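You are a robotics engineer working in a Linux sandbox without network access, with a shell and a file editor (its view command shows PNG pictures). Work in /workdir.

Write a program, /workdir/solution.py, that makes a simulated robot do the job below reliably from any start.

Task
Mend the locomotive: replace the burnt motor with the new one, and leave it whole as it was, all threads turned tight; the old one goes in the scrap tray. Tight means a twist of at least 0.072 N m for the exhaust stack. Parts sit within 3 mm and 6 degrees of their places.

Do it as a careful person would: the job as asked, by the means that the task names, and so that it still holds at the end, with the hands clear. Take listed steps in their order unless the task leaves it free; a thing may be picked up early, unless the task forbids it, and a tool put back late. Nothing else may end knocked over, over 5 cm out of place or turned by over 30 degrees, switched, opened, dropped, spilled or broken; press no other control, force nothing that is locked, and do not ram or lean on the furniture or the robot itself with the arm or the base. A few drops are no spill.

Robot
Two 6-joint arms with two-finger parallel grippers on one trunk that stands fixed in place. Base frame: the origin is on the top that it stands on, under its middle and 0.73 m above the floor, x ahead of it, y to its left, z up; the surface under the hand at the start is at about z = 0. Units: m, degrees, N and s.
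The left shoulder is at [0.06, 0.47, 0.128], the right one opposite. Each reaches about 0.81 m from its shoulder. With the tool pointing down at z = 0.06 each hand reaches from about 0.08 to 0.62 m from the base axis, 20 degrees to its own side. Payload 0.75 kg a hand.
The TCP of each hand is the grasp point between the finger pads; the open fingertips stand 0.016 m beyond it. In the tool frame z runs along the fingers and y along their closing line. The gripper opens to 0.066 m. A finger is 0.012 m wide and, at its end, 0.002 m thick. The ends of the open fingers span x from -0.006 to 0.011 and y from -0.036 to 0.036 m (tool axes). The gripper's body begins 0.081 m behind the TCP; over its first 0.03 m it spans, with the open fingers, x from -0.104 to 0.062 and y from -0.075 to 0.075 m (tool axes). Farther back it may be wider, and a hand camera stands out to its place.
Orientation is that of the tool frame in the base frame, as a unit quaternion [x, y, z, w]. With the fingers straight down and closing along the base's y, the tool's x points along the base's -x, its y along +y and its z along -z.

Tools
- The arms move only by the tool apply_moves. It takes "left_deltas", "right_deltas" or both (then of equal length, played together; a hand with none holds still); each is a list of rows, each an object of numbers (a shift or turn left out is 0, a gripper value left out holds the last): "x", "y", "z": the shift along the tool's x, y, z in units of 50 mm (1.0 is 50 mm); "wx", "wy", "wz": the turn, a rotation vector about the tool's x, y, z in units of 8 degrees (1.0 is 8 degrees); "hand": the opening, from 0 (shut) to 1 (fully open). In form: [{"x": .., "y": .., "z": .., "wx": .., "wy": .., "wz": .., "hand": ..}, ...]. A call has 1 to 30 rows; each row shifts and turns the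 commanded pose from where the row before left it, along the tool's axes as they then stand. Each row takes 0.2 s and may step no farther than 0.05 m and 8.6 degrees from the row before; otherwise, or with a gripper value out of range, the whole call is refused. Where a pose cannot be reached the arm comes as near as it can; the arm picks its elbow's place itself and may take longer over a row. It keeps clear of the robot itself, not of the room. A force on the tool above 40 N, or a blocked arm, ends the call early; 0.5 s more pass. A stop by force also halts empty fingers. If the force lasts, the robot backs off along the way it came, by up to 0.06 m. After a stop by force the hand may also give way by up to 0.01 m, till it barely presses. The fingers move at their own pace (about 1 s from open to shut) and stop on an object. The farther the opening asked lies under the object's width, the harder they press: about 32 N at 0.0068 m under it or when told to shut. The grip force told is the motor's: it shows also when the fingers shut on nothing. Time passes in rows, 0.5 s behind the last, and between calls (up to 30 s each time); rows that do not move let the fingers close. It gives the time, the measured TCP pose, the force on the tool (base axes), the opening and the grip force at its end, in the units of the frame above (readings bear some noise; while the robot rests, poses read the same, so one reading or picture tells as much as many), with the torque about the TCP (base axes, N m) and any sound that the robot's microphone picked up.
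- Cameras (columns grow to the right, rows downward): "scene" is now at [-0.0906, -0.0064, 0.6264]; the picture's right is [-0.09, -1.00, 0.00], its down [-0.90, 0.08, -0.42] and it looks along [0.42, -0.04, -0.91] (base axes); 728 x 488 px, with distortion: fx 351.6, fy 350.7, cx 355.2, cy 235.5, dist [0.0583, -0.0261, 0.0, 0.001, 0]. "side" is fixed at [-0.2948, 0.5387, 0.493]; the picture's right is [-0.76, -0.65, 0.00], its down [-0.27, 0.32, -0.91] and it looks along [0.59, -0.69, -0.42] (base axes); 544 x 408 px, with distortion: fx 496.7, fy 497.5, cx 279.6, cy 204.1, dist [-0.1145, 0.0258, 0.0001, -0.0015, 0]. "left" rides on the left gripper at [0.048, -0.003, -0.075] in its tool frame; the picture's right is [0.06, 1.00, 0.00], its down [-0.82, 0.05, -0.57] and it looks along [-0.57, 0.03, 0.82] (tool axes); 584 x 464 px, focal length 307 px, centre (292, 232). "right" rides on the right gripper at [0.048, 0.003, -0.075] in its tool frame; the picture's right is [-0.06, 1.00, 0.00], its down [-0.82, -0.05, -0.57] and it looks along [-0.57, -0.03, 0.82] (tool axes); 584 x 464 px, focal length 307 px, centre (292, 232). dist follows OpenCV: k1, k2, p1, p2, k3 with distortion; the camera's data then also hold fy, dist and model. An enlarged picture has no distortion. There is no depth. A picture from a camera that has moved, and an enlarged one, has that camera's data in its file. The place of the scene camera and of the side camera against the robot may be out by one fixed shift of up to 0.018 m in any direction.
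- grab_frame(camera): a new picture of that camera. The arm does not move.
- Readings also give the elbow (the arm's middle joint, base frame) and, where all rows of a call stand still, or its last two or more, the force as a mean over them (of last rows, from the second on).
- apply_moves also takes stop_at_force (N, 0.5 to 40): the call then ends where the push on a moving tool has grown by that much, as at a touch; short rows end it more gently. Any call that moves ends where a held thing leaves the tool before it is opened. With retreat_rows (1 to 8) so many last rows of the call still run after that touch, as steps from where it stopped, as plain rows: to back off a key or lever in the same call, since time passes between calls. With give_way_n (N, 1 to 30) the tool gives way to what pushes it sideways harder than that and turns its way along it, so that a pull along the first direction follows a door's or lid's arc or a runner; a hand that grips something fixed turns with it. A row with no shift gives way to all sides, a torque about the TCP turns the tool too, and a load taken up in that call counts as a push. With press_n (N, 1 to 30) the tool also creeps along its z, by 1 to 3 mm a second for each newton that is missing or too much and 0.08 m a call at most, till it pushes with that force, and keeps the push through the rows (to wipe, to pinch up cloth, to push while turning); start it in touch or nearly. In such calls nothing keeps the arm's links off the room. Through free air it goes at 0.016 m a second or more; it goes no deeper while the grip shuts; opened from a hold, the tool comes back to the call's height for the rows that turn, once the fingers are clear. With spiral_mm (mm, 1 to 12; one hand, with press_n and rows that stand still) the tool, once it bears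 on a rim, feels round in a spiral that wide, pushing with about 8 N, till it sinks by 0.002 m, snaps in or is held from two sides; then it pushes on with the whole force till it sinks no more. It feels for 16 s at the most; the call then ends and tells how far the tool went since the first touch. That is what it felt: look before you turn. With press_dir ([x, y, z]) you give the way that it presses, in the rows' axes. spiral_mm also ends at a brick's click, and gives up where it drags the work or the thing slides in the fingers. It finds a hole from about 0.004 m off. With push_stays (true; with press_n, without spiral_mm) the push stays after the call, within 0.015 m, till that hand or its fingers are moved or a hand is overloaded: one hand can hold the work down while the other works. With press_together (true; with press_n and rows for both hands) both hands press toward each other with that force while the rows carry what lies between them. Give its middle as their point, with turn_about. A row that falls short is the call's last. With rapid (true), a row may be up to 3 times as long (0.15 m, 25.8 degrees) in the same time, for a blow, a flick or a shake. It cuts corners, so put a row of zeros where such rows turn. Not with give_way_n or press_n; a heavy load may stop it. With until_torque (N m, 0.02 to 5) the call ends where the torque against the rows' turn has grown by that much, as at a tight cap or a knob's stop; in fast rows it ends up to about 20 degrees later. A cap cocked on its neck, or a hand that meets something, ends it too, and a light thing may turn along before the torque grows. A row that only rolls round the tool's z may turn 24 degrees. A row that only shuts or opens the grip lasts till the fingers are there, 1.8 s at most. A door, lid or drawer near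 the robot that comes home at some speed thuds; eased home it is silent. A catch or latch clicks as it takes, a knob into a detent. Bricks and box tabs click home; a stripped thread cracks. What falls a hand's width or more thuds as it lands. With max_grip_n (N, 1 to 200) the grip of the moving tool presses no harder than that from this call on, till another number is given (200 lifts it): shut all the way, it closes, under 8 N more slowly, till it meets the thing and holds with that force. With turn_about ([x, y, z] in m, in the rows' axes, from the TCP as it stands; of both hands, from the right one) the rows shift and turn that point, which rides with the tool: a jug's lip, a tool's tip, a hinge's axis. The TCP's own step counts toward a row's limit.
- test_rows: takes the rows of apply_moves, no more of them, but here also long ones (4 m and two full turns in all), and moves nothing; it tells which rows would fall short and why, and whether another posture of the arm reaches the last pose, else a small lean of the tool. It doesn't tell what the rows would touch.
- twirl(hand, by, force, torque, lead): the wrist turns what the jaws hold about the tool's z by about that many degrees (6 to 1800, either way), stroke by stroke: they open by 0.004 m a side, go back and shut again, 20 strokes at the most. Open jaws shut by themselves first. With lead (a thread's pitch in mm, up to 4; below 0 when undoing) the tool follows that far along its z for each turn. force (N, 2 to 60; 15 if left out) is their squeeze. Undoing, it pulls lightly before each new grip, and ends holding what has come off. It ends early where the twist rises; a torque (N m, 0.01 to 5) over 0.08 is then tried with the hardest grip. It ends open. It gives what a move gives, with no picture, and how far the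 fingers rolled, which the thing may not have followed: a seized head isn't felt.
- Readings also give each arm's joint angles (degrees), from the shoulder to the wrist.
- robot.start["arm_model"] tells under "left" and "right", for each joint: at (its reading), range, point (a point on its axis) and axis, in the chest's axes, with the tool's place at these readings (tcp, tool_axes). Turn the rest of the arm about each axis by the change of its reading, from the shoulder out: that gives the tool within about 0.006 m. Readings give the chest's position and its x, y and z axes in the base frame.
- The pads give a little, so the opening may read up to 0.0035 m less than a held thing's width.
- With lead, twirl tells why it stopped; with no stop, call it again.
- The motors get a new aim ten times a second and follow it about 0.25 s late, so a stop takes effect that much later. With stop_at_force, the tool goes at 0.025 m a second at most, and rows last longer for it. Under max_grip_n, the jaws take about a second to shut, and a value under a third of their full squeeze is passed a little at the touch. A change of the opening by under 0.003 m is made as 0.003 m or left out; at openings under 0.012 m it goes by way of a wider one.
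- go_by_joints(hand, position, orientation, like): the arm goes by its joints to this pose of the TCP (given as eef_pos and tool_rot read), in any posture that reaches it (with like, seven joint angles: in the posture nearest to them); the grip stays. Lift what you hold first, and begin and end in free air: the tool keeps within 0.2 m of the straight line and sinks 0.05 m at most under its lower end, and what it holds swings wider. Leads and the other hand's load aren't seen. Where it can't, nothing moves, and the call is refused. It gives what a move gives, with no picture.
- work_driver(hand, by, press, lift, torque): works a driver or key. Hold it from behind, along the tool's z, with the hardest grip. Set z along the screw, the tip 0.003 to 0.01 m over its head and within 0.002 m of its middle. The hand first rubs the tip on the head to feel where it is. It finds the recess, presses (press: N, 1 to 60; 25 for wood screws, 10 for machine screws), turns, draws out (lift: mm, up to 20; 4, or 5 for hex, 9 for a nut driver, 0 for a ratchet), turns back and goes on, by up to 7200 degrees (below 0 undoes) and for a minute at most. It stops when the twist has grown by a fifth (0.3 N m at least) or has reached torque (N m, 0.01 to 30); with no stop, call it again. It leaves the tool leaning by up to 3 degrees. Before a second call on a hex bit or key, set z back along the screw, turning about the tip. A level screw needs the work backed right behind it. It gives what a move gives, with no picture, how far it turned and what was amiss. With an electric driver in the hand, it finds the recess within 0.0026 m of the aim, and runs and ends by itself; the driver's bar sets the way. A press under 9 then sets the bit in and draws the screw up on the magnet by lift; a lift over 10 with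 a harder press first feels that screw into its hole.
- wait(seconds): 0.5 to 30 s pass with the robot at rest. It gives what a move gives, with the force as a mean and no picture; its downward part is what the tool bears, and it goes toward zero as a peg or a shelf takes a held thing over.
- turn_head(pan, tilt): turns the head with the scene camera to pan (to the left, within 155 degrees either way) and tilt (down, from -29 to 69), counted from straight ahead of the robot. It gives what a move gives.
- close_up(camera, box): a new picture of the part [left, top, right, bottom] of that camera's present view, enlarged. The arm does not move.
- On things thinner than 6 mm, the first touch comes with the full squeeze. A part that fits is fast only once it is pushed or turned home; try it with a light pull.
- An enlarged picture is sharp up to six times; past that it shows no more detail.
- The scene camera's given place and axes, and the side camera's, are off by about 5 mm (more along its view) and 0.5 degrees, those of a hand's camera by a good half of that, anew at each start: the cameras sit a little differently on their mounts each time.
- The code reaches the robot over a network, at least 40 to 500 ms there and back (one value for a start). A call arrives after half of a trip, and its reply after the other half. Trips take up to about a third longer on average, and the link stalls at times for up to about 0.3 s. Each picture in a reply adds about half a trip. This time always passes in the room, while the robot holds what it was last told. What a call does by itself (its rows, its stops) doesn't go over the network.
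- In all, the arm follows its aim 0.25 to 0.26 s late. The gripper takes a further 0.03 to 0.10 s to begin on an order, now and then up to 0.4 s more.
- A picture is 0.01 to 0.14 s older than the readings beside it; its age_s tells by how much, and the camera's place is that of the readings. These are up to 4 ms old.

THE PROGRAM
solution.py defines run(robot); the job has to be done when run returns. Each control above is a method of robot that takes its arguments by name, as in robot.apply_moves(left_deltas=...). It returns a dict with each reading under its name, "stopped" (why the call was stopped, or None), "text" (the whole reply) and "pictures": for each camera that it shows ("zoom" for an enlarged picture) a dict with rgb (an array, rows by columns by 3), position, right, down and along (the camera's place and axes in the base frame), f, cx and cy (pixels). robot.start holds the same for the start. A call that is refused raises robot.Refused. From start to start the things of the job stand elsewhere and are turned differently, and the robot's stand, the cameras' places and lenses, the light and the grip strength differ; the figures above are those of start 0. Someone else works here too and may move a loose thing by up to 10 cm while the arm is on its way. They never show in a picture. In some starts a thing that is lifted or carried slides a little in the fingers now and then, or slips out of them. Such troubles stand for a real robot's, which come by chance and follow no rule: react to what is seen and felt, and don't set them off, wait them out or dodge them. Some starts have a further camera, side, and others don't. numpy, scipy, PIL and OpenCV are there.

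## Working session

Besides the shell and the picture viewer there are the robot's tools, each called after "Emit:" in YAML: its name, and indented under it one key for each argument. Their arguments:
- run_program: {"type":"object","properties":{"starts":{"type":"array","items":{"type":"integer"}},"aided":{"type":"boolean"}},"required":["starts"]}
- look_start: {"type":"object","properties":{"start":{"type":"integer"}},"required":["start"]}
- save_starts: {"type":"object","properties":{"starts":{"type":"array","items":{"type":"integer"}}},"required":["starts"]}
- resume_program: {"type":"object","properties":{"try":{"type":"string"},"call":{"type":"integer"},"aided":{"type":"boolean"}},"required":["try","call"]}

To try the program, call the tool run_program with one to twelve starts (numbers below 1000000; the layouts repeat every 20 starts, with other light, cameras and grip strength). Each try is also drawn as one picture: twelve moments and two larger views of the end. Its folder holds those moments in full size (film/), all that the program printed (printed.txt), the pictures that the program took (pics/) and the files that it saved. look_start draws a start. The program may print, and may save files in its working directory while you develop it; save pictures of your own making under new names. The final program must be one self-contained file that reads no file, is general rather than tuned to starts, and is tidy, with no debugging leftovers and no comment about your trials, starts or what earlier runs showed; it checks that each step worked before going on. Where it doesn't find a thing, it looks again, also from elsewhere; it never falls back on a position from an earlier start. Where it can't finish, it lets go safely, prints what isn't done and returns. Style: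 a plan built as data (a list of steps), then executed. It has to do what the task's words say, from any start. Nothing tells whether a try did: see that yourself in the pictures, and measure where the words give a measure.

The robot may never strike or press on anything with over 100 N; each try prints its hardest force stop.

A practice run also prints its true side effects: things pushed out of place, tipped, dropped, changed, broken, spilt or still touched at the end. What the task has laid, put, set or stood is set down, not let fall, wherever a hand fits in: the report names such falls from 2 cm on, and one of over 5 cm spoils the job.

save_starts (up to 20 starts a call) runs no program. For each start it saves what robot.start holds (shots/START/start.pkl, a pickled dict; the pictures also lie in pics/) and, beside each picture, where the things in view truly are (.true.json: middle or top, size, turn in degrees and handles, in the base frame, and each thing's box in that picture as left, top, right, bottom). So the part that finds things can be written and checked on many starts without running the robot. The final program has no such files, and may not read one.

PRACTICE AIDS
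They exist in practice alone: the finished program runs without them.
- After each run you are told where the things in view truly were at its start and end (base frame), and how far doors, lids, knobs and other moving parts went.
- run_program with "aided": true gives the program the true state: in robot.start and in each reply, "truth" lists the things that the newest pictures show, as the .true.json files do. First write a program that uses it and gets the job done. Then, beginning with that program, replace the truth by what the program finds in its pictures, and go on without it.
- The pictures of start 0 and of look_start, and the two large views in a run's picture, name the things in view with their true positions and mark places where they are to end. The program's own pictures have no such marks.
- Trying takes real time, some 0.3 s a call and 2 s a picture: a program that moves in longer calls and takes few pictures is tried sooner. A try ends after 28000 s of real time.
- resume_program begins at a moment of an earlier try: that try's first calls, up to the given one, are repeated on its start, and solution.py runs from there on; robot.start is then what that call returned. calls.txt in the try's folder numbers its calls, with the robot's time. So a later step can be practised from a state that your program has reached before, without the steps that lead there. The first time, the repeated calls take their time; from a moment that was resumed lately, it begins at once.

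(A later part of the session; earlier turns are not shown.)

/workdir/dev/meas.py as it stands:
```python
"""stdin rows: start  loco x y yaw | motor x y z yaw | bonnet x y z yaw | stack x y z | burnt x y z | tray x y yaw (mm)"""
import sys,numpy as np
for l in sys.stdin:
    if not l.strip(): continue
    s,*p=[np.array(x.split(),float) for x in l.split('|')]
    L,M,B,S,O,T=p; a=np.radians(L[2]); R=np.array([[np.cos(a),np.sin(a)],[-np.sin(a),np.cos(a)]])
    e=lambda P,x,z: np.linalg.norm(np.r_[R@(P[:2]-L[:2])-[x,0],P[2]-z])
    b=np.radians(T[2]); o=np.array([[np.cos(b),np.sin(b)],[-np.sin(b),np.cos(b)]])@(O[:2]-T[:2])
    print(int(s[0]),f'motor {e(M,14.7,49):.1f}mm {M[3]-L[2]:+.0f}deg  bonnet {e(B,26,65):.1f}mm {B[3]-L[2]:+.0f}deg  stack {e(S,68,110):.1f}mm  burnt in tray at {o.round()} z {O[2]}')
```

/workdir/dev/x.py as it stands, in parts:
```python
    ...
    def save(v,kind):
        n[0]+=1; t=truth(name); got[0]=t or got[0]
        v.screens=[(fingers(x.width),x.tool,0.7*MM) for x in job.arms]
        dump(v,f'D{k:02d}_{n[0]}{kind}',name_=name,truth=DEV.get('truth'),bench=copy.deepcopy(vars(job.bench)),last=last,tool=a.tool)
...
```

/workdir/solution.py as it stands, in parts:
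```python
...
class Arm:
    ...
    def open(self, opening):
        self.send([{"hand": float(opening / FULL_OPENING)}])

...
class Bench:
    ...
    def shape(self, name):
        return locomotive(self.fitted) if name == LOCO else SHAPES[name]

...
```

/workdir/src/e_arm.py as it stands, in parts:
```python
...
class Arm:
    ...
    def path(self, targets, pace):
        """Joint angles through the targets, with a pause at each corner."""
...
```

Emit:
run_program:
  starts: [224,225,226,227,228,229,230,231,256,260,262,268]

```text
start 224: the program ran to its end; ended at 935 s after 419 calls; force stops 0; side effects: none; picture: runs/059_start224/film.png
truly, at the start (base frame, m): diesel locomotive middle [0.243, -0.087, 0.056], turned -43.0 degrees; new motor middle [0.306, 0.227, 0.017], turned -90.0 degrees; engine bonnet middle [0.262, -0.105, 0.065], turned -43.0 degrees; exhaust stack middle [0.293, -0.133, 0.11], turned -43.0 degrees; scrap tray top [0.289, -0.313, 0.004], turned -64.0 degrees; scrap tray middle [0.289, -0.313, 0.013], turned -64.0 degrees; motor rest middle [0.306, 0.22, 0.005], turned -90.0 degrees
truly, at the end (base frame, m): diesel locomotive middle [0.244, -0.089, 0.056], turned -44.0 degrees; new motor middle [0.255, -0.099, 0.049], turned -44.0 degrees; engine bonnet middle [0.263, -0.107, 0.065], turned -44.0 degrees; exhaust stack middle [0.293, -0.136, 0.11], turned 114.0 degrees; burnt motor middle [0.285, -0.313, 0.015], turned -64.0 degrees; scrap tray top [0.289, -0.313, 0.004], turned -64.0 degrees; scrap tray middle [0.289, -0.313, 0.013], turned -64.0 degrees; motor rest middle [0.306, 0.22, 0.005], turned -90.0 degrees
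The locomotive is mended.

start 225: the program ran to its end; ended at 1040 s after 482 calls; force stops 0; side effects: none; picture: runs/059_start225/film.png
truly, at the start (base frame, m): diesel locomotive middle [0.158, -0.075, 0.056], turned -80.0 degrees; new motor middle [0.206, 0.227, 0.017], turned -90.0 degrees; engine bonnet middle [0.162, -0.1, 0.065], turned -80.0 degrees; exhaust stack middle [0.17, -0.141, 0.11], turned -80.0 degrees; scrap tray top [0.185, -0.319, 0.004], turned -62.0 degrees; scrap tray middle [0.185, -0.319, 0.013], turned -62.0 degrees; motor rest middle [0.206, 0.22, 0.005], turned -90.0 degrees
truly, at the end (base frame, m): diesel locomotive middle [0.158, -0.078, 0.056], turned -80.0 degrees; new motor middle [0.161, -0.093, 0.049], turned -80.0 degrees; engine bonnet middle [0.162, -0.104, 0.065], turned -81.0 degrees; exhaust stack middle [0.169, -0.145, 0.11], turned 57.0 degrees; burnt motor middle [0.182, -0.322, 0.015], turned -62.0 degrees; scrap tray top [0.185, -0.319, 0.004], turned -62.0 degrees; scrap tray middle [0.185, -0.319, 0.013], turned -62.0 degrees; motor rest middle [0.206, 0.22, 0.005], turned -90.0 degrees; locomotive leaflet middle [0.456, -0.075, 0.133], turned -79.0 degrees
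The locomotive is mended.

start 226: the program ran to its end; ended at 1004 s after 462 calls; force stops 0; side effects: none; picture: runs/059_start226/film.png
truly, at the start (base frame, m): diesel locomotive middle [0.223, -0.054, 0.056], turned -74.0 degrees; new motor middle [0.306, 0.227, 0.017], turned -90.0 degrees; engine bonnet middle [0.23, -0.079, 0.065], turned -74.0 degrees; exhaust stack middle [0.242, -0.119, 0.11], turned -74.0 degrees; scrap tray top [0.326, -0.33, 0.004], turned -109.0 degrees; motor rest middle [0.306, 0.22, 0.005], turned -90.0 degrees; locomotive leaflet middle [0.557, -0.1, 0.133], turned -85.0 degrees; scrap tray middle [0.326, -0.33, 0.013], turned -109.0 degrees
truly, at the end (base frame, m): diesel locomotive middle [0.225, -0.057, 0.056], turned -73.0 degrees; new motor middle [0.228, -0.071, 0.049], turned -73.0 degrees; engine bonnet middle [0.232, -0.081, 0.065], turned -73.0 degrees; exhaust stack middle [0.244, -0.122, 0.11], turned 96.0 degrees; burnt motor middle [0.323, -0.329, 0.015], turned -109.0 degrees; scrap tray top [0.326, -0.33, 0.004], turned -109.0 degrees; scrap tray middle [0.326, -0.33, 0.013], turned -109.0 degrees; motor rest middle [0.306, 0.22, 0.005], turned -90.0 degrees; locomotive leaflet middle [0.557, -0.1, 0.133], turned -85.0 degrees
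The locomotive is mended.

start 227: the program ran to its end; ended at 1098 s after 516 calls; force stops 0; side effects: none; picture: runs/059_start227/film.png
truly, at the start (base frame, m): diesel locomotive middle [0.221, -0.056, 0.056], turned -119.0 degrees; new motor middle [0.206, 0.227, 0.017], turned -90.0 degrees; engine bonnet middle [0.209, -0.079, 0.065], turned -119.0 degrees; exhaust stack middle [0.188, -0.115, 0.11], turned -119.0 degrees; scrap tray top [0.259, -0.351, 0.004], turned -89.0 degrees; scrap tray middle [0.259, -0.351, 0.013], turned -89.0 degrees; motor rest middle [0.206, 0.22, 0.005], turned -90.0 degrees; locomotive leaflet middle [0.483, -0.008, 0.133], turned -92.0 degrees
truly, at the end (base frame, m): diesel locomotive middle [0.218, -0.059, 0.056], turned -119.0 degrees; new motor middle [0.21, -0.071, 0.049], turned -119.0 degrees; engine bonnet middle [0.205, -0.081, 0.065], turned -119.0 degrees; exhaust stack middle [0.185, -0.118, 0.11], turned -2.0 degrees; burnt motor middle [0.256, -0.352, 0.015], turned -89.0 degrees; scrap tray top [0.259, -0.351, 0.004], turned -89.0 degrees; scrap tray middle [0.259, -0.351, 0.013], turned -89.0 degrees; motor rest middle [0.206, 0.22, 0.005], turned -90.0 degrees
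Trying to fit the battery pack: the battery pack is not where it was.
The locomotive is mended.

start 228: the program ran to its end; ended at 925 s after 436 calls; force stops 0; side effects: none; picture: runs/059_start228/film.png
truly, at the start (base frame, m): diesel locomotive middle [0.21, -0.009, 0.056], turned -11.0 degrees; new motor middle [0.206, 0.227, 0.017], turned -90.0 degrees; engine bonnet middle [0.235, -0.014, 0.065], turned -11.0 degrees; exhaust stack middle [0.276, -0.023, 0.11], turned -11.0 degrees; scrap tray top [0.212, -0.336, 0.004], turned -83.0 degrees; locomotive leaflet middle [0.459, -0.131, 0.133], turned -91.0 degrees; scrap tray middle [0.212, -0.336, 0.013], turned -83.0 degrees; motor rest middle [0.206, 0.22, 0.005], turned -90.0 degrees
truly, at the end (base frame, m): diesel locomotive middle [0.211, -0.01, 0.056], turned -11.0 degrees; new motor middle [0.225, -0.013, 0.049], turned -11.0 degrees; engine bonnet middle [0.236, -0.015, 0.065], turned -12.0 degrees; exhaust stack middle [0.277, -0.023, 0.11], turned -128.0 degrees; burnt motor middle [0.209, -0.339, 0.015], turned -83.0 degrees; scrap tray top [0.212, -0.336, 0.004], turned -83.0 degrees; scrap tray middle [0.212, -0.336, 0.013], turned -83.0 degrees; motor rest middle [0.206, 0.22, 0.005], turned -90.0 degrees; locomotive leaflet middle [0.459, -0.131, 0.133], turned -91.0 degrees
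The locomotive is mended.

start 229: the program ran to its end; ended at 1632 s after 651 calls; force stops 0; side effects: none; picture: runs/059_start229/film.png
truly, at the start (base frame, m): diesel locomotive middle [0.188, -0.085, 0.056], turned -98.0 degrees; new motor middle [0.256, 0.227, 0.017], turned -90.0 degrees; engine bonnet middle [0.185, -0.111, 0.065], turned -98.0 degrees; exhaust stack middle [0.179, -0.152, 0.11], turned -98.0 degrees; scrap tray top [0.273, -0.329, 0.004], turned -114.0 degrees; scrap tray middle [0.273, -0.329, 0.013], turned -114.0 degrees; motor rest middle [0.256, 0.22, 0.005], turned -90.0 degrees; locomotive leaflet middle [0.496, -0.15, 0.133], turned -94.0 degrees
truly, at the end (base frame, m): diesel locomotive middle [0.189, -0.087, 0.056], turned -99.0 degrees; new motor middle [0.186, -0.101, 0.049], turned -99.0 degrees; engine bonnet middle [0.185, -0.113, 0.065], turned -99.0 degrees; exhaust stack middle [0.178, -0.154, 0.11], turned 54.0 degrees; burnt motor middle [0.269, -0.329, 0.015], turned -113.0 degrees; scrap tray top [0.273, -0.328, 0.004], turned -114.0 degrees; scrap tray middle [0.273, -0.328, 0.013], turned -114.0 degrees; motor rest middle [0.256, 0.22, 0.005], turned -90.0 degrees; locomotive leaflet middle [0.496, -0.15, 0.133], turned -94.0 degrees
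Trying to put the new motor within reach: the left hand was stopped: stopped in row 15 (left hand): the held thing left the tool; the commanded pose is now the measured one.
Trying to put the new motor within reach: the new motor is not where it was.
Trying to put the new motor within reach: the new motor does not show in the fingers.
Trying to put the new motor within reach: the left hand was stopped: stopped in row 4 (left hand): the held thing left the tool; the commanded pose is now the measured one.
Trying to put the burnt motor in the scrap tray: the right hand was stopped: stopped in row 13 (right hand): the held thing left the tool; the commanded pose is now the measured one.
The locomotive is mended.

start 230: the program ran to its end; ended at 983 s after 458 calls; force stops 0; side effects: none; picture: runs/059_start230/film.png
truly, at the start (base frame, m): diesel locomotive middle [0.333, -0.081, 0.056], turned -126.0 degrees; new motor middle [0.306, 0.227, 0.017], turned -90.0 degrees; engine bonnet middle [0.318, -0.102, 0.065], turned -126.0 degrees; exhaust stack middle [0.293, -0.136, 0.11], turned -126.0 degrees; scrap tray top [0.278, -0.302, 0.004], turned -125.0 degrees; scrap tray middle [0.278, -0.302, 0.013], turned -125.0 degrees; motor rest middle [0.306, 0.22, 0.005], turned -90.0 degrees
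truly, at the end (base frame, m): diesel locomotive middle [0.332, -0.085, 0.056], turned -127.0 degrees; new motor middle [0.323, -0.097, 0.049], turned -127.0 degrees; engine bonnet middle [0.315, -0.106, 0.065], turned -127.0 degrees; exhaust stack middle [0.291, -0.14, 0.11], turned -22.0 degrees; burnt motor middle [0.274, -0.304, 0.015], turned -125.0 degrees; scrap tray top [0.278, -0.302, 0.004], turned -125.0 degrees; scrap tray middle [0.278, -0.302, 0.013], turned -125.0 degrees; motor rest middle [0.306, 0.22, 0.005], turned -90.0 degrees
The locomotive is mended.

start 231: the program ran to its end; ended at 1310 s after 572 calls; force stops 0; side effects: none; picture: runs/059_start231/film.png
truly, at the start (base frame, m): diesel locomotive middle [0.331, -0.019, 0.056], turned -104.0 degrees; new motor middle [0.256, 0.227, 0.017], turned -90.0 degrees; engine bonnet middle [0.325, -0.044, 0.065], turned -104.0 degrees; exhaust stack middle [0.315, -0.085, 0.11], turned -104.0 degrees; scrap tray top [0.249, -0.312, 0.004], turned -97.0 degrees; locomotive leaflet middle [0.557, 0.036, 0.133], turned -91.0 degrees; scrap tray middle [0.249, -0.312, 0.013], turned -97.0 degrees; motor rest middle [0.256, 0.22, 0.005], turned -90.0 degrees
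truly, at the end (base frame, m): diesel locomotive middle [0.332, -0.02, 0.056], turned -105.0 degrees; new motor middle [0.329, -0.034, 0.049], turned -105.0 degrees; engine bonnet middle [0.326, -0.045, 0.065], turned -105.0 degrees; exhaust stack middle [0.315, -0.086, 0.11], turned 53.0 degrees; burnt motor middle [0.247, -0.313, 0.015], turned -98.0 degrees; scrap tray top [0.249, -0.312, 0.004], turned -97.0 degrees; scrap tray middle [0.249, -0.312, 0.013], turned -97.0 degrees; motor rest middle [0.256, 0.22, 0.005], turned -90.0 degrees
Trying to fit the new motor: the right hand was stopped: stopped in row 7 (right hand): the held thing left the tool; the commanded pose is now the measured one.
Trying to fit the new motor: the new motor is not where it was.
Trying to press the motor clip home: the motor clip has slid in the fingers.
The locomotive is mended.

start 256: the program ran to its end; ended at 908 s after 455 calls; force stops 0; side effects: none; picture: runs/059_start256/film.png
truly, at the start (base frame, m): diesel locomotive middle [0.287, -0.037, 0.056], turned -122.0 degrees; new motor middle [0.206, 0.227, 0.017], turned -90.0 degrees; engine bonnet middle [0.273, -0.058, 0.065], turned -122.0 degrees; exhaust stack middle [0.25, -0.094, 0.11], turned -122.0 degrees; scrap tray top [0.213, -0.328, 0.004], turned -110.0 degrees; locomotive leaflet middle [0.506, 0.027, 0.133], turned -93.0 degrees; scrap tray middle [0.213, -0.328, 0.013], turned -110.0 degrees; motor rest middle [0.206, 0.22, 0.005], turned -90.0 degrees
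truly, at the end (base frame, m): diesel locomotive middle [0.284, -0.039, 0.056], turned -121.0 degrees; new motor middle [0.276, -0.052, 0.049], turned -121.0 degrees; engine bonnet middle [0.271, -0.061, 0.065], turned -121.0 degrees; exhaust stack middle [0.249, -0.097, 0.11], turned 2.0 degrees; burnt motor middle [0.209, -0.33, 0.015], turned -110.0 degrees; scrap tray top [0.213, -0.328, 0.004], turned -110.0 degrees; scrap tray middle [0.213, -0.328, 0.013], turned -110.0 degrees; motor rest middle [0.206, 0.22, 0.005], turned -90.0 degrees
The locomotive is mended.

start 260: the program ran to its end; ended at 1223 s after 511 calls; force stops 0; side effects: none; picture: runs/059_start260/film.png
truly, at the start (base frame, m): diesel locomotive middle [0.217, -0.034, 0.056], turned -66.0 degrees; new motor middle [0.206, 0.227, 0.017], turned -90.0 degrees; engine bonnet middle [0.228, -0.058, 0.065], turned -66.0 degrees; exhaust stack middle [0.245, -0.096, 0.11], turned -66.0 degrees; scrap tray top [0.258, -0.271, 0.004], turned -107.0 degrees; scrap tray middle [0.258, -0.271, 0.013], turned -107.0 degrees; locomotive leaflet middle [0.469, -0.071, 0.133], turned -86.0 degrees; motor rest middle [0.206, 0.22, 0.005], turned -90.0 degrees
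truly, at the end (base frame, m): diesel locomotive middle [0.219, -0.035, 0.056], turned -68.0 degrees; new motor middle [0.225, -0.049, 0.049], turned -68.0 degrees; engine bonnet middle [0.229, -0.06, 0.065], turned -68.0 degrees; exhaust stack middle [0.245, -0.098, 0.11], turned 116.0 degrees; burnt motor middle [0.255, -0.273, 0.015], turned -107.0 degrees; scrap tray top [0.258, -0.27, 0.004], turned -107.0 degrees; scrap tray middle [0.258, -0.27, 0.013], turned -107.0 degrees; motor rest middle [0.206, 0.22, 0.005], turned -90.0 degrees; locomotive leaflet middle [0.469, -0.071, 0.133], turned -86.0 degrees
Trying to put the burnt motor in the scrap tray: the right hand was stopped: stopped in row 8 (right hand): the held thing left the tool; the commanded pose is now the measured one.
The locomotive is mended.

start 262: the program ran to its end; ended at 1273 s after 613 calls; force stops 0; side effects: none; picture: runs/059_start262/film.png
truly, at the start (base frame, m): diesel locomotive middle [0.181, -0.067, 0.056], turned -70.0 degrees; new motor middle [0.106, 0.227, 0.017], turned -90.0 degrees; engine bonnet middle [0.19, -0.091, 0.065], turned -70.0 degrees; exhaust stack middle [0.204, -0.131, 0.11], turned -70.0 degrees; scrap tray top [0.155, -0.291, 0.004], turned -91.0 degrees; scrap tray middle [0.155, -0.291, 0.013], turned -91.0 degrees; locomotive leaflet middle [0.426, -0.097, 0.133], turned -89.0 degrees
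truly, at the end (base frame, m): diesel locomotive middle [0.183, -0.069, 0.056], turned -70.0 degrees; new motor middle [0.189, -0.082, 0.049], turned -70.0 degrees; engine bonnet middle [0.192, -0.093, 0.065], turned -70.0 degrees; exhaust stack middle [0.206, -0.133, 0.11], turned 112.0 degrees; burnt motor middle [0.153, -0.294, 0.015], turned -91.0 degrees; scrap tray top [0.155, -0.291, 0.004], turned -91.0 degrees; scrap tray middle [0.155, -0.291, 0.013], turned -91.0 degrees; motor rest middle [0.106, 0.22, 0.005], turned -90.0 degrees; locomotive leaflet middle [0.426, -0.097, 0.133], turned -89.0 degrees
Trying to fit the new motor: the new motor has slid in the fingers.
Trying to fit the new motor: the new motor has slid in the fingers.
The locomotive is mended.

start 268: the program ran to its end; ended at 1135 s after 568 calls; force stops 0; side effects: none; picture: runs/059_start268/film.png
truly, at the start (base frame, m): diesel locomotive middle [0.21, -0.009, 0.056], turned -11.0 degrees; new motor middle [0.206, 0.227, 0.017], turned -90.0 degrees; engine bonnet middle [0.235, -0.014, 0.065], turned -11.0 degrees; exhaust stack middle [0.276, -0.023, 0.11], turned -11.0 degrees; scrap tray top [0.212, -0.336, 0.004], turned -83.0 degrees; locomotive leaflet middle [0.459, -0.131, 0.133], turned -91.0 degrees; scrap tray middle [0.212, -0.336, 0.013], turned -83.0 degrees; motor rest middle [0.206, 0.22, 0.005], turned -90.0 degrees
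truly, at the end (base frame, m): diesel locomotive middle [0.21, -0.01, 0.056], turned -11.0 degrees; new motor middle [0.225, -0.014, 0.049], turned -11.0 degrees; engine bonnet middle [0.236, -0.015, 0.065], turned -12.0 degrees; exhaust stack middle [0.277, -0.024, 0.11], turned -139.0 degrees; burnt motor middle [0.206, -0.338, 0.015], turned -83.0 degrees; scrap tray top [0.212, -0.336, 0.004], turned -83.0 degrees; scrap tray middle [0.212, -0.336, 0.013], turned -83.0 degrees; motor rest middle [0.206, 0.22, 0.005], turned -90.0 degrees; locomotive leaflet middle [0.459, -0.131, 0.133], turned -91.0 degrees
Trying to press the motor clip home: the motor clip does not go into its seat.
The locomotive is mended.
```

```bash
cd /workdir; cmp solution.py dev/final_058.py && cmp solution.py runs/059_start268/solution.py && echo same; python dev/meas.py <<'E'
224|244 -89 -44|255 -99 49 -44|263 -107 65 -44|293 -136 110|285 -313 15|289 -313 -64
225|158 -78 -80|161 -93 49 -80|162 -104 65 -81|169 -145 110|182 -322 15|185 -319 -62
226|225 -57 -73|228 -71 49 -73|232 -81 65 -73|244 -122 110|323 -329 15|326 -330 -109
227|218 -59 -119|210 -71 49 -119|205 -81 65 -119|185 -118 110|256 -352 15|259 -351 -89
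228|211 -10 -11|225 -13 49 -11|236 -15 65 -12|277 -23 110|209 -339 15|212 -336 -83
229|189 -87 -99|186 -101 49 -99|185 -113 65 -99|178 -154 110|269 -329 15|273 -328 -114
230|332 -85 -127|323 -97 49 -127|315 -106 65 -127|291 -140 110|274 -304 15|278 -302 -125
231|332 -20 -105|329 -34 49 -105|326 -45 65 -105|315 -86 110|247 -313 15|249 -312 -97
256|284 -39 -121|276 -52 49 -121|271 -61 65 -121|249 -97 110|209 -330 15|213 -328 -110
260|219 -35 -68|225 -49 49 -68|229 -60 65 -68|245 -98 110|255 -273 15|258 -270 -107
262|183 -69 -70|189 -82 49 -70|192 -93 65 -70|206 -133 110|153 -294 15|155 -291 -91
268|210 -10 -11|225 -14 49 -11|236 -15 65 -12|277 -24 110|206 -338 15|212 -336 -83
E
cat runs/058_start*/printed.txt runs/059_start*/printed.txt | sed 's/stopped in row.*the held/the held/' | sort | uniq -c
python - <<'E'
from PIL import Image, ImageDraw
import glob, numpy as np, cv2
rs=sorted(glob.glob('runs/058_start*')+glob.glob('runs/059_start*'))
M=Image.new('RGB',(400*5,250*5)); N=Image.new('RGB',(320*6,255*4))
for i,r in enumerate(rs):
    im=Image.open(sorted(glob.glob(r+'/film/*.png'))[-1]).convert('RGB').resize((400,250),Image.LANCZOS)
    ImageDraw.Draw(im).text((5,238),r[5:],fill=(255,255,0)); M.paste(im,(400*(i%5),250*(i//5)))
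    best=None
    for f in sorted(glob.glob(r+'/pics/*_zoom.png')):
        h=cv2.cvtColor(np.array(Image.open(f).convert('RGB')),cv2.COLOR_RGB2HSV)
        g=(h[...,0]>50)&(h[...,0]<90)&(h[...,1]>90)&(h[...,2]>30)
        if g.mean()>0.02 and abs(np.nonzero(g)[1].mean()/g.shape[1]-.5)<.15: best=f
    im=Image.open(best).convert('RGB'); im.thumbnail((320,255))
    ImageDraw.Draw(im).text((5,5),best[5:],fill=(255,0,0)); N.paste(im,(320*(i%6),255*(i//6)))
M.save('dev/ends_c.png'); N.save('dev/inside_c.png')
E
```

```text
same
224 motor 0.5mm +0deg  bonnet 0.3mm +0deg  stack 0.3mm  burnt in tray at [-2. -4.] z 15.0
225 motor 0.7mm +0deg  bonnet 0.6mm -1deg  stack 0.8mm  burnt in tray at [ 1. -4.] z 15.0
226 motor 1.3mm +0deg  bonnet 1.1mm +0deg  stack 0.9mm  burnt in tray at [ 0. -3.] z 15.0
227 motor 1.2mm +0deg  bonnet 0.8mm +0deg  stack 0.5mm  burnt in tray at [ 1. -3.] z 15.0
228 motor 0.5mm +0deg  bonnet 0.5mm -1deg  stack 0.8mm  burnt in tray at [ 3. -3.] z 15.0
229 motor 0.9mm +0deg  bonnet 0.3mm +0deg  stack 0.4mm  burnt in tray at [ 3. -3.] z 15.0
230 motor 0.3mm +0deg  bonnet 1.4mm +0deg  stack 0.7mm  burnt in tray at [ 4. -2.] z 15.0
231 motor 0.8mm +0deg  bonnet 0.7mm +0deg  stack 0.7mm  burnt in tray at [ 1. -2.] z 15.0
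256 motor 0.6mm +0deg  bonnet 0.5mm +0deg  stack 0.3mm  burnt in tray at [ 3. -3.] z 15.0
260 motor 0.6mm +0deg  bonnet 0.9mm +0deg  stack 0.5mm  burnt in tray at [ 4. -2.] z 15.0
262 motor 1.3mm +0deg  bonnet 0.4mm +0deg  stack 0.3mm  burnt in tray at [ 3. -2.] z 15.0
268 motor 1.3mm +0deg  bonnet 0.5mm -1deg  stack 1.1mm  burnt in tray at [ 1. -6.] z 15.0
     24 The locomotive is mended.
      1 Trying to fit the battery pack: the battery pack is not where it was.
      1 Trying to fit the new motor: the new motor does not sit right.
      2 Trying to fit the new motor: the new motor has slid in the fingers.
      1 Trying to fit the new motor: the new motor is not where it was.
      1 Trying to fit the new motor: the right hand was stopped: the held thing left the tool; the commanded pose is now the measured one.
      1 Trying to press the motor clip home: the motor clip does not go into its seat.
      2 Trying to press the motor clip home: the motor clip has slid in the fingers.
      2 Trying to put the burnt motor in the scrap tray: the right hand was stopped: the held thing left the tool; the commanded pose is now the measured one.
      2 Trying to put the new motor within reach: the left hand was stopped: the held thing left the tool; the commanded pose is now the measured one.
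      1 Trying to put the new motor within reach: the new motor does not show in the fingers.
      1 Trying to put the new motor within reach: the new motor is not where it was.
```

View /workdir/dev/ends_c.png

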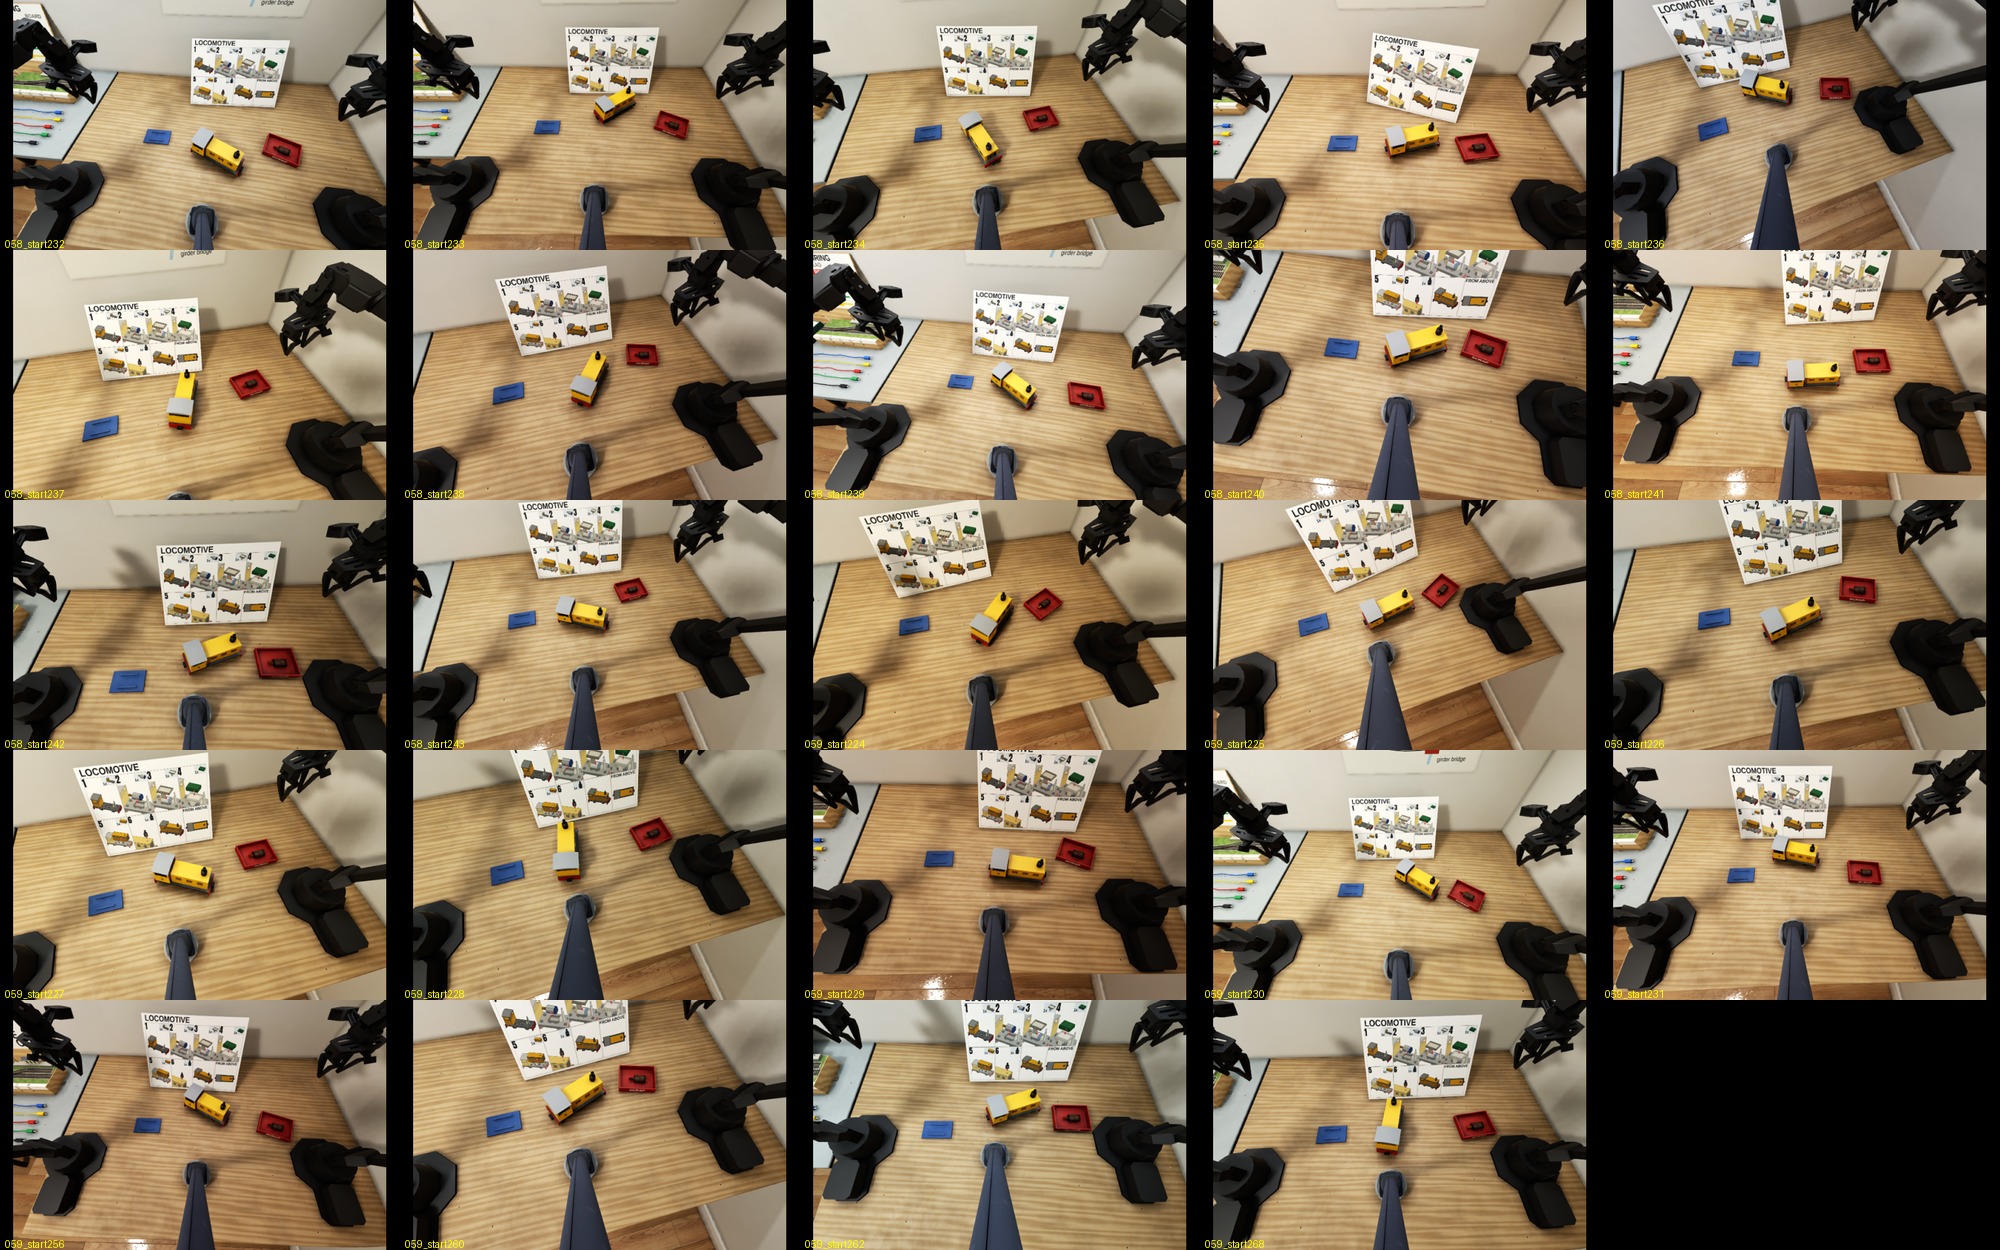

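View /workdir/dev/inside_c.png

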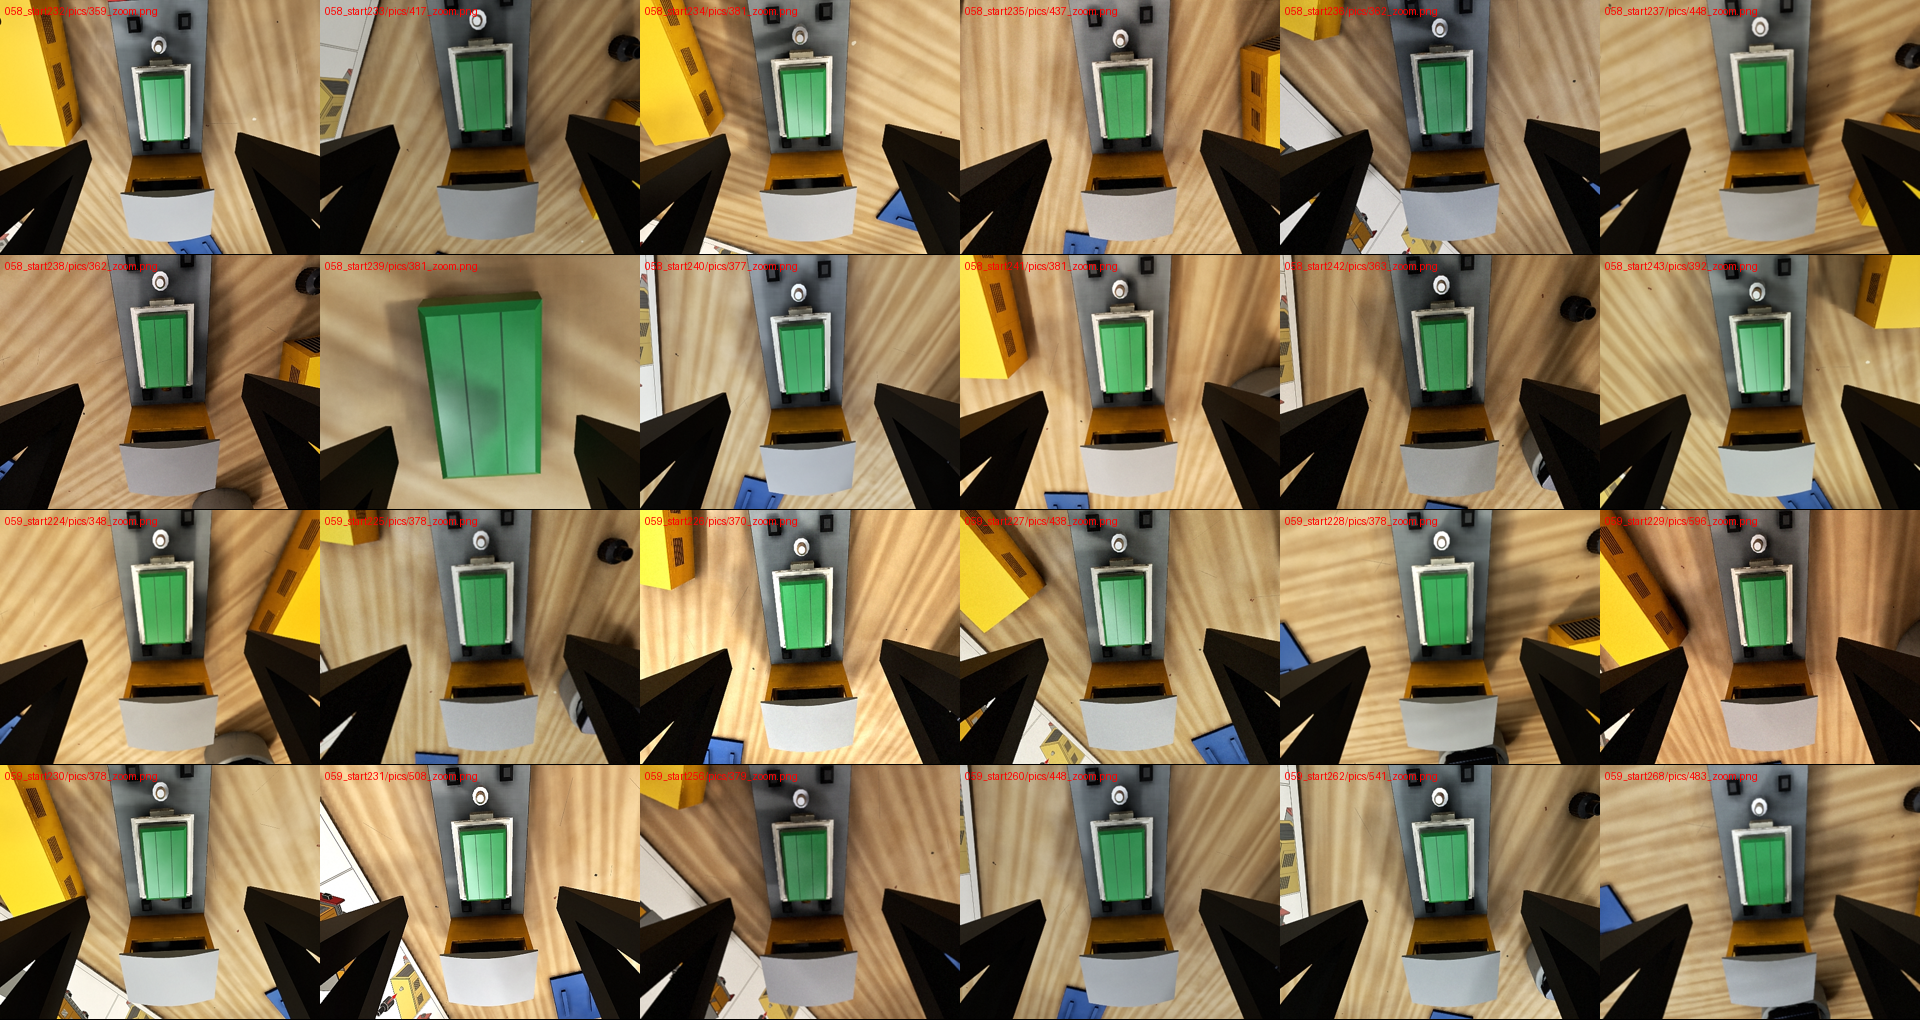

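```bash
cd /workdir; python - <<'E'
from PIL import Image, ImageDraw
import glob, os
fs=[f for f in sorted(glob.glob('runs/058_start239/pics/*.png')) if int(os.path.basename(f)[:3])>381][:12]
M=Image.new('RGB',(400*4,320*3))
for i,f in enumerate(fs):
    im=Image.open(f).convert('RGB'); im.thumbnail((400,320))
    ImageDraw.Draw(im).text((5,5),os.path.basename(f),fill=(255,0,0)); M.paste(im,(400*(i%4),320*(i//4)))
M.save('dev/s239.png')
E
```

```text
(no output)
```

View /workdir/dev/s239.png

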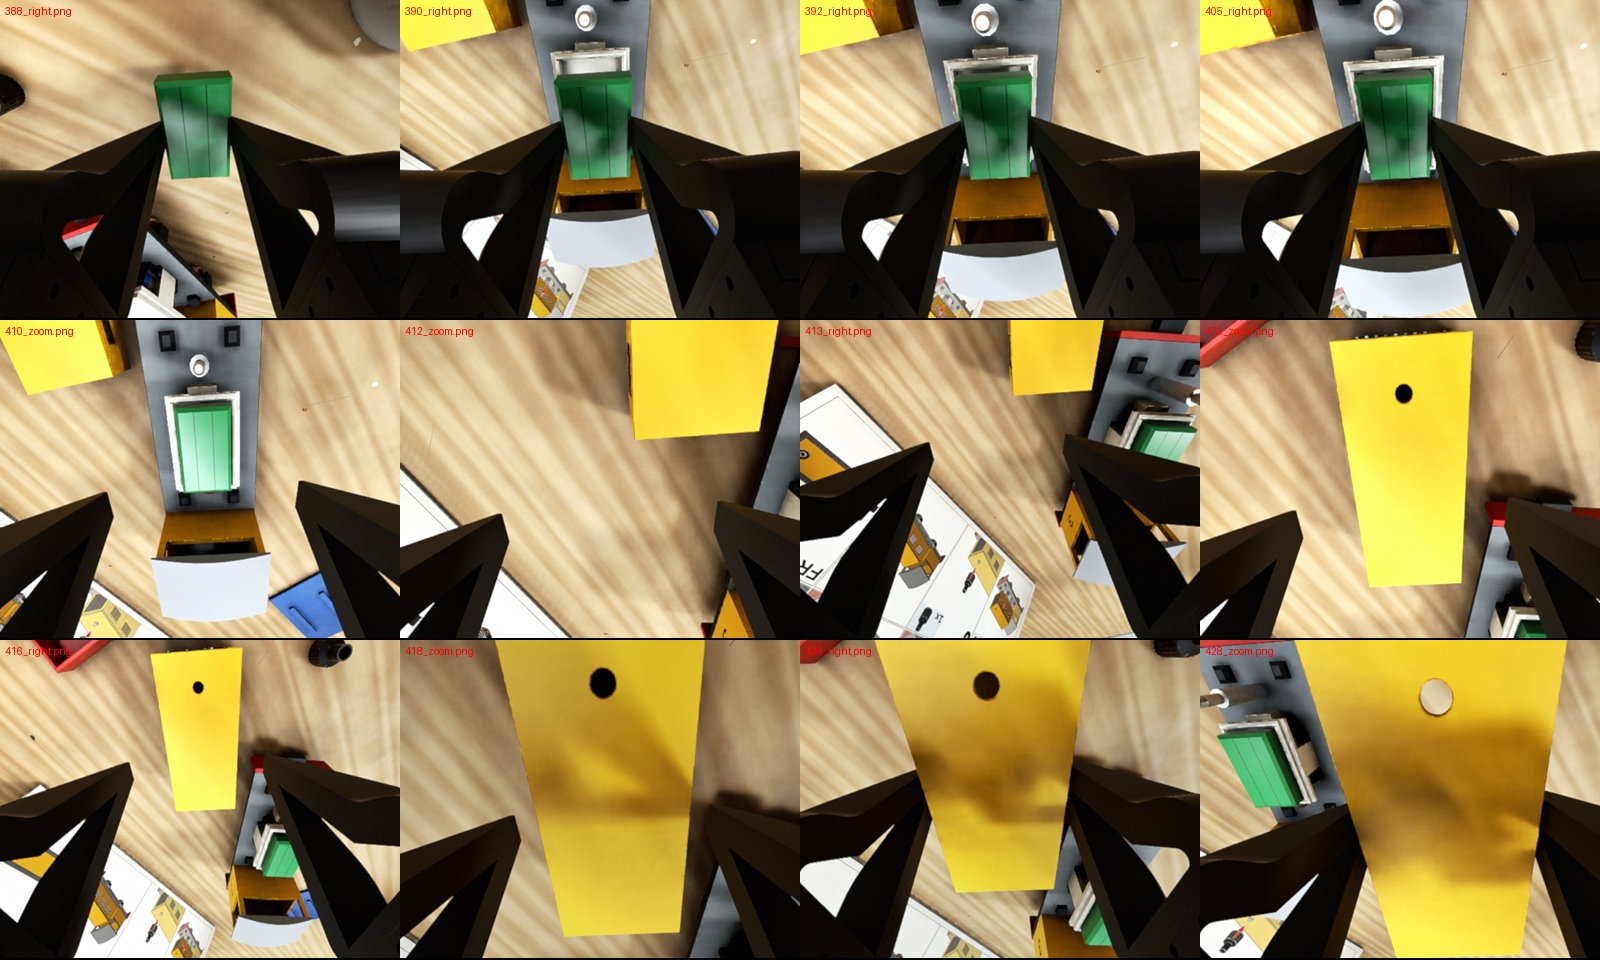

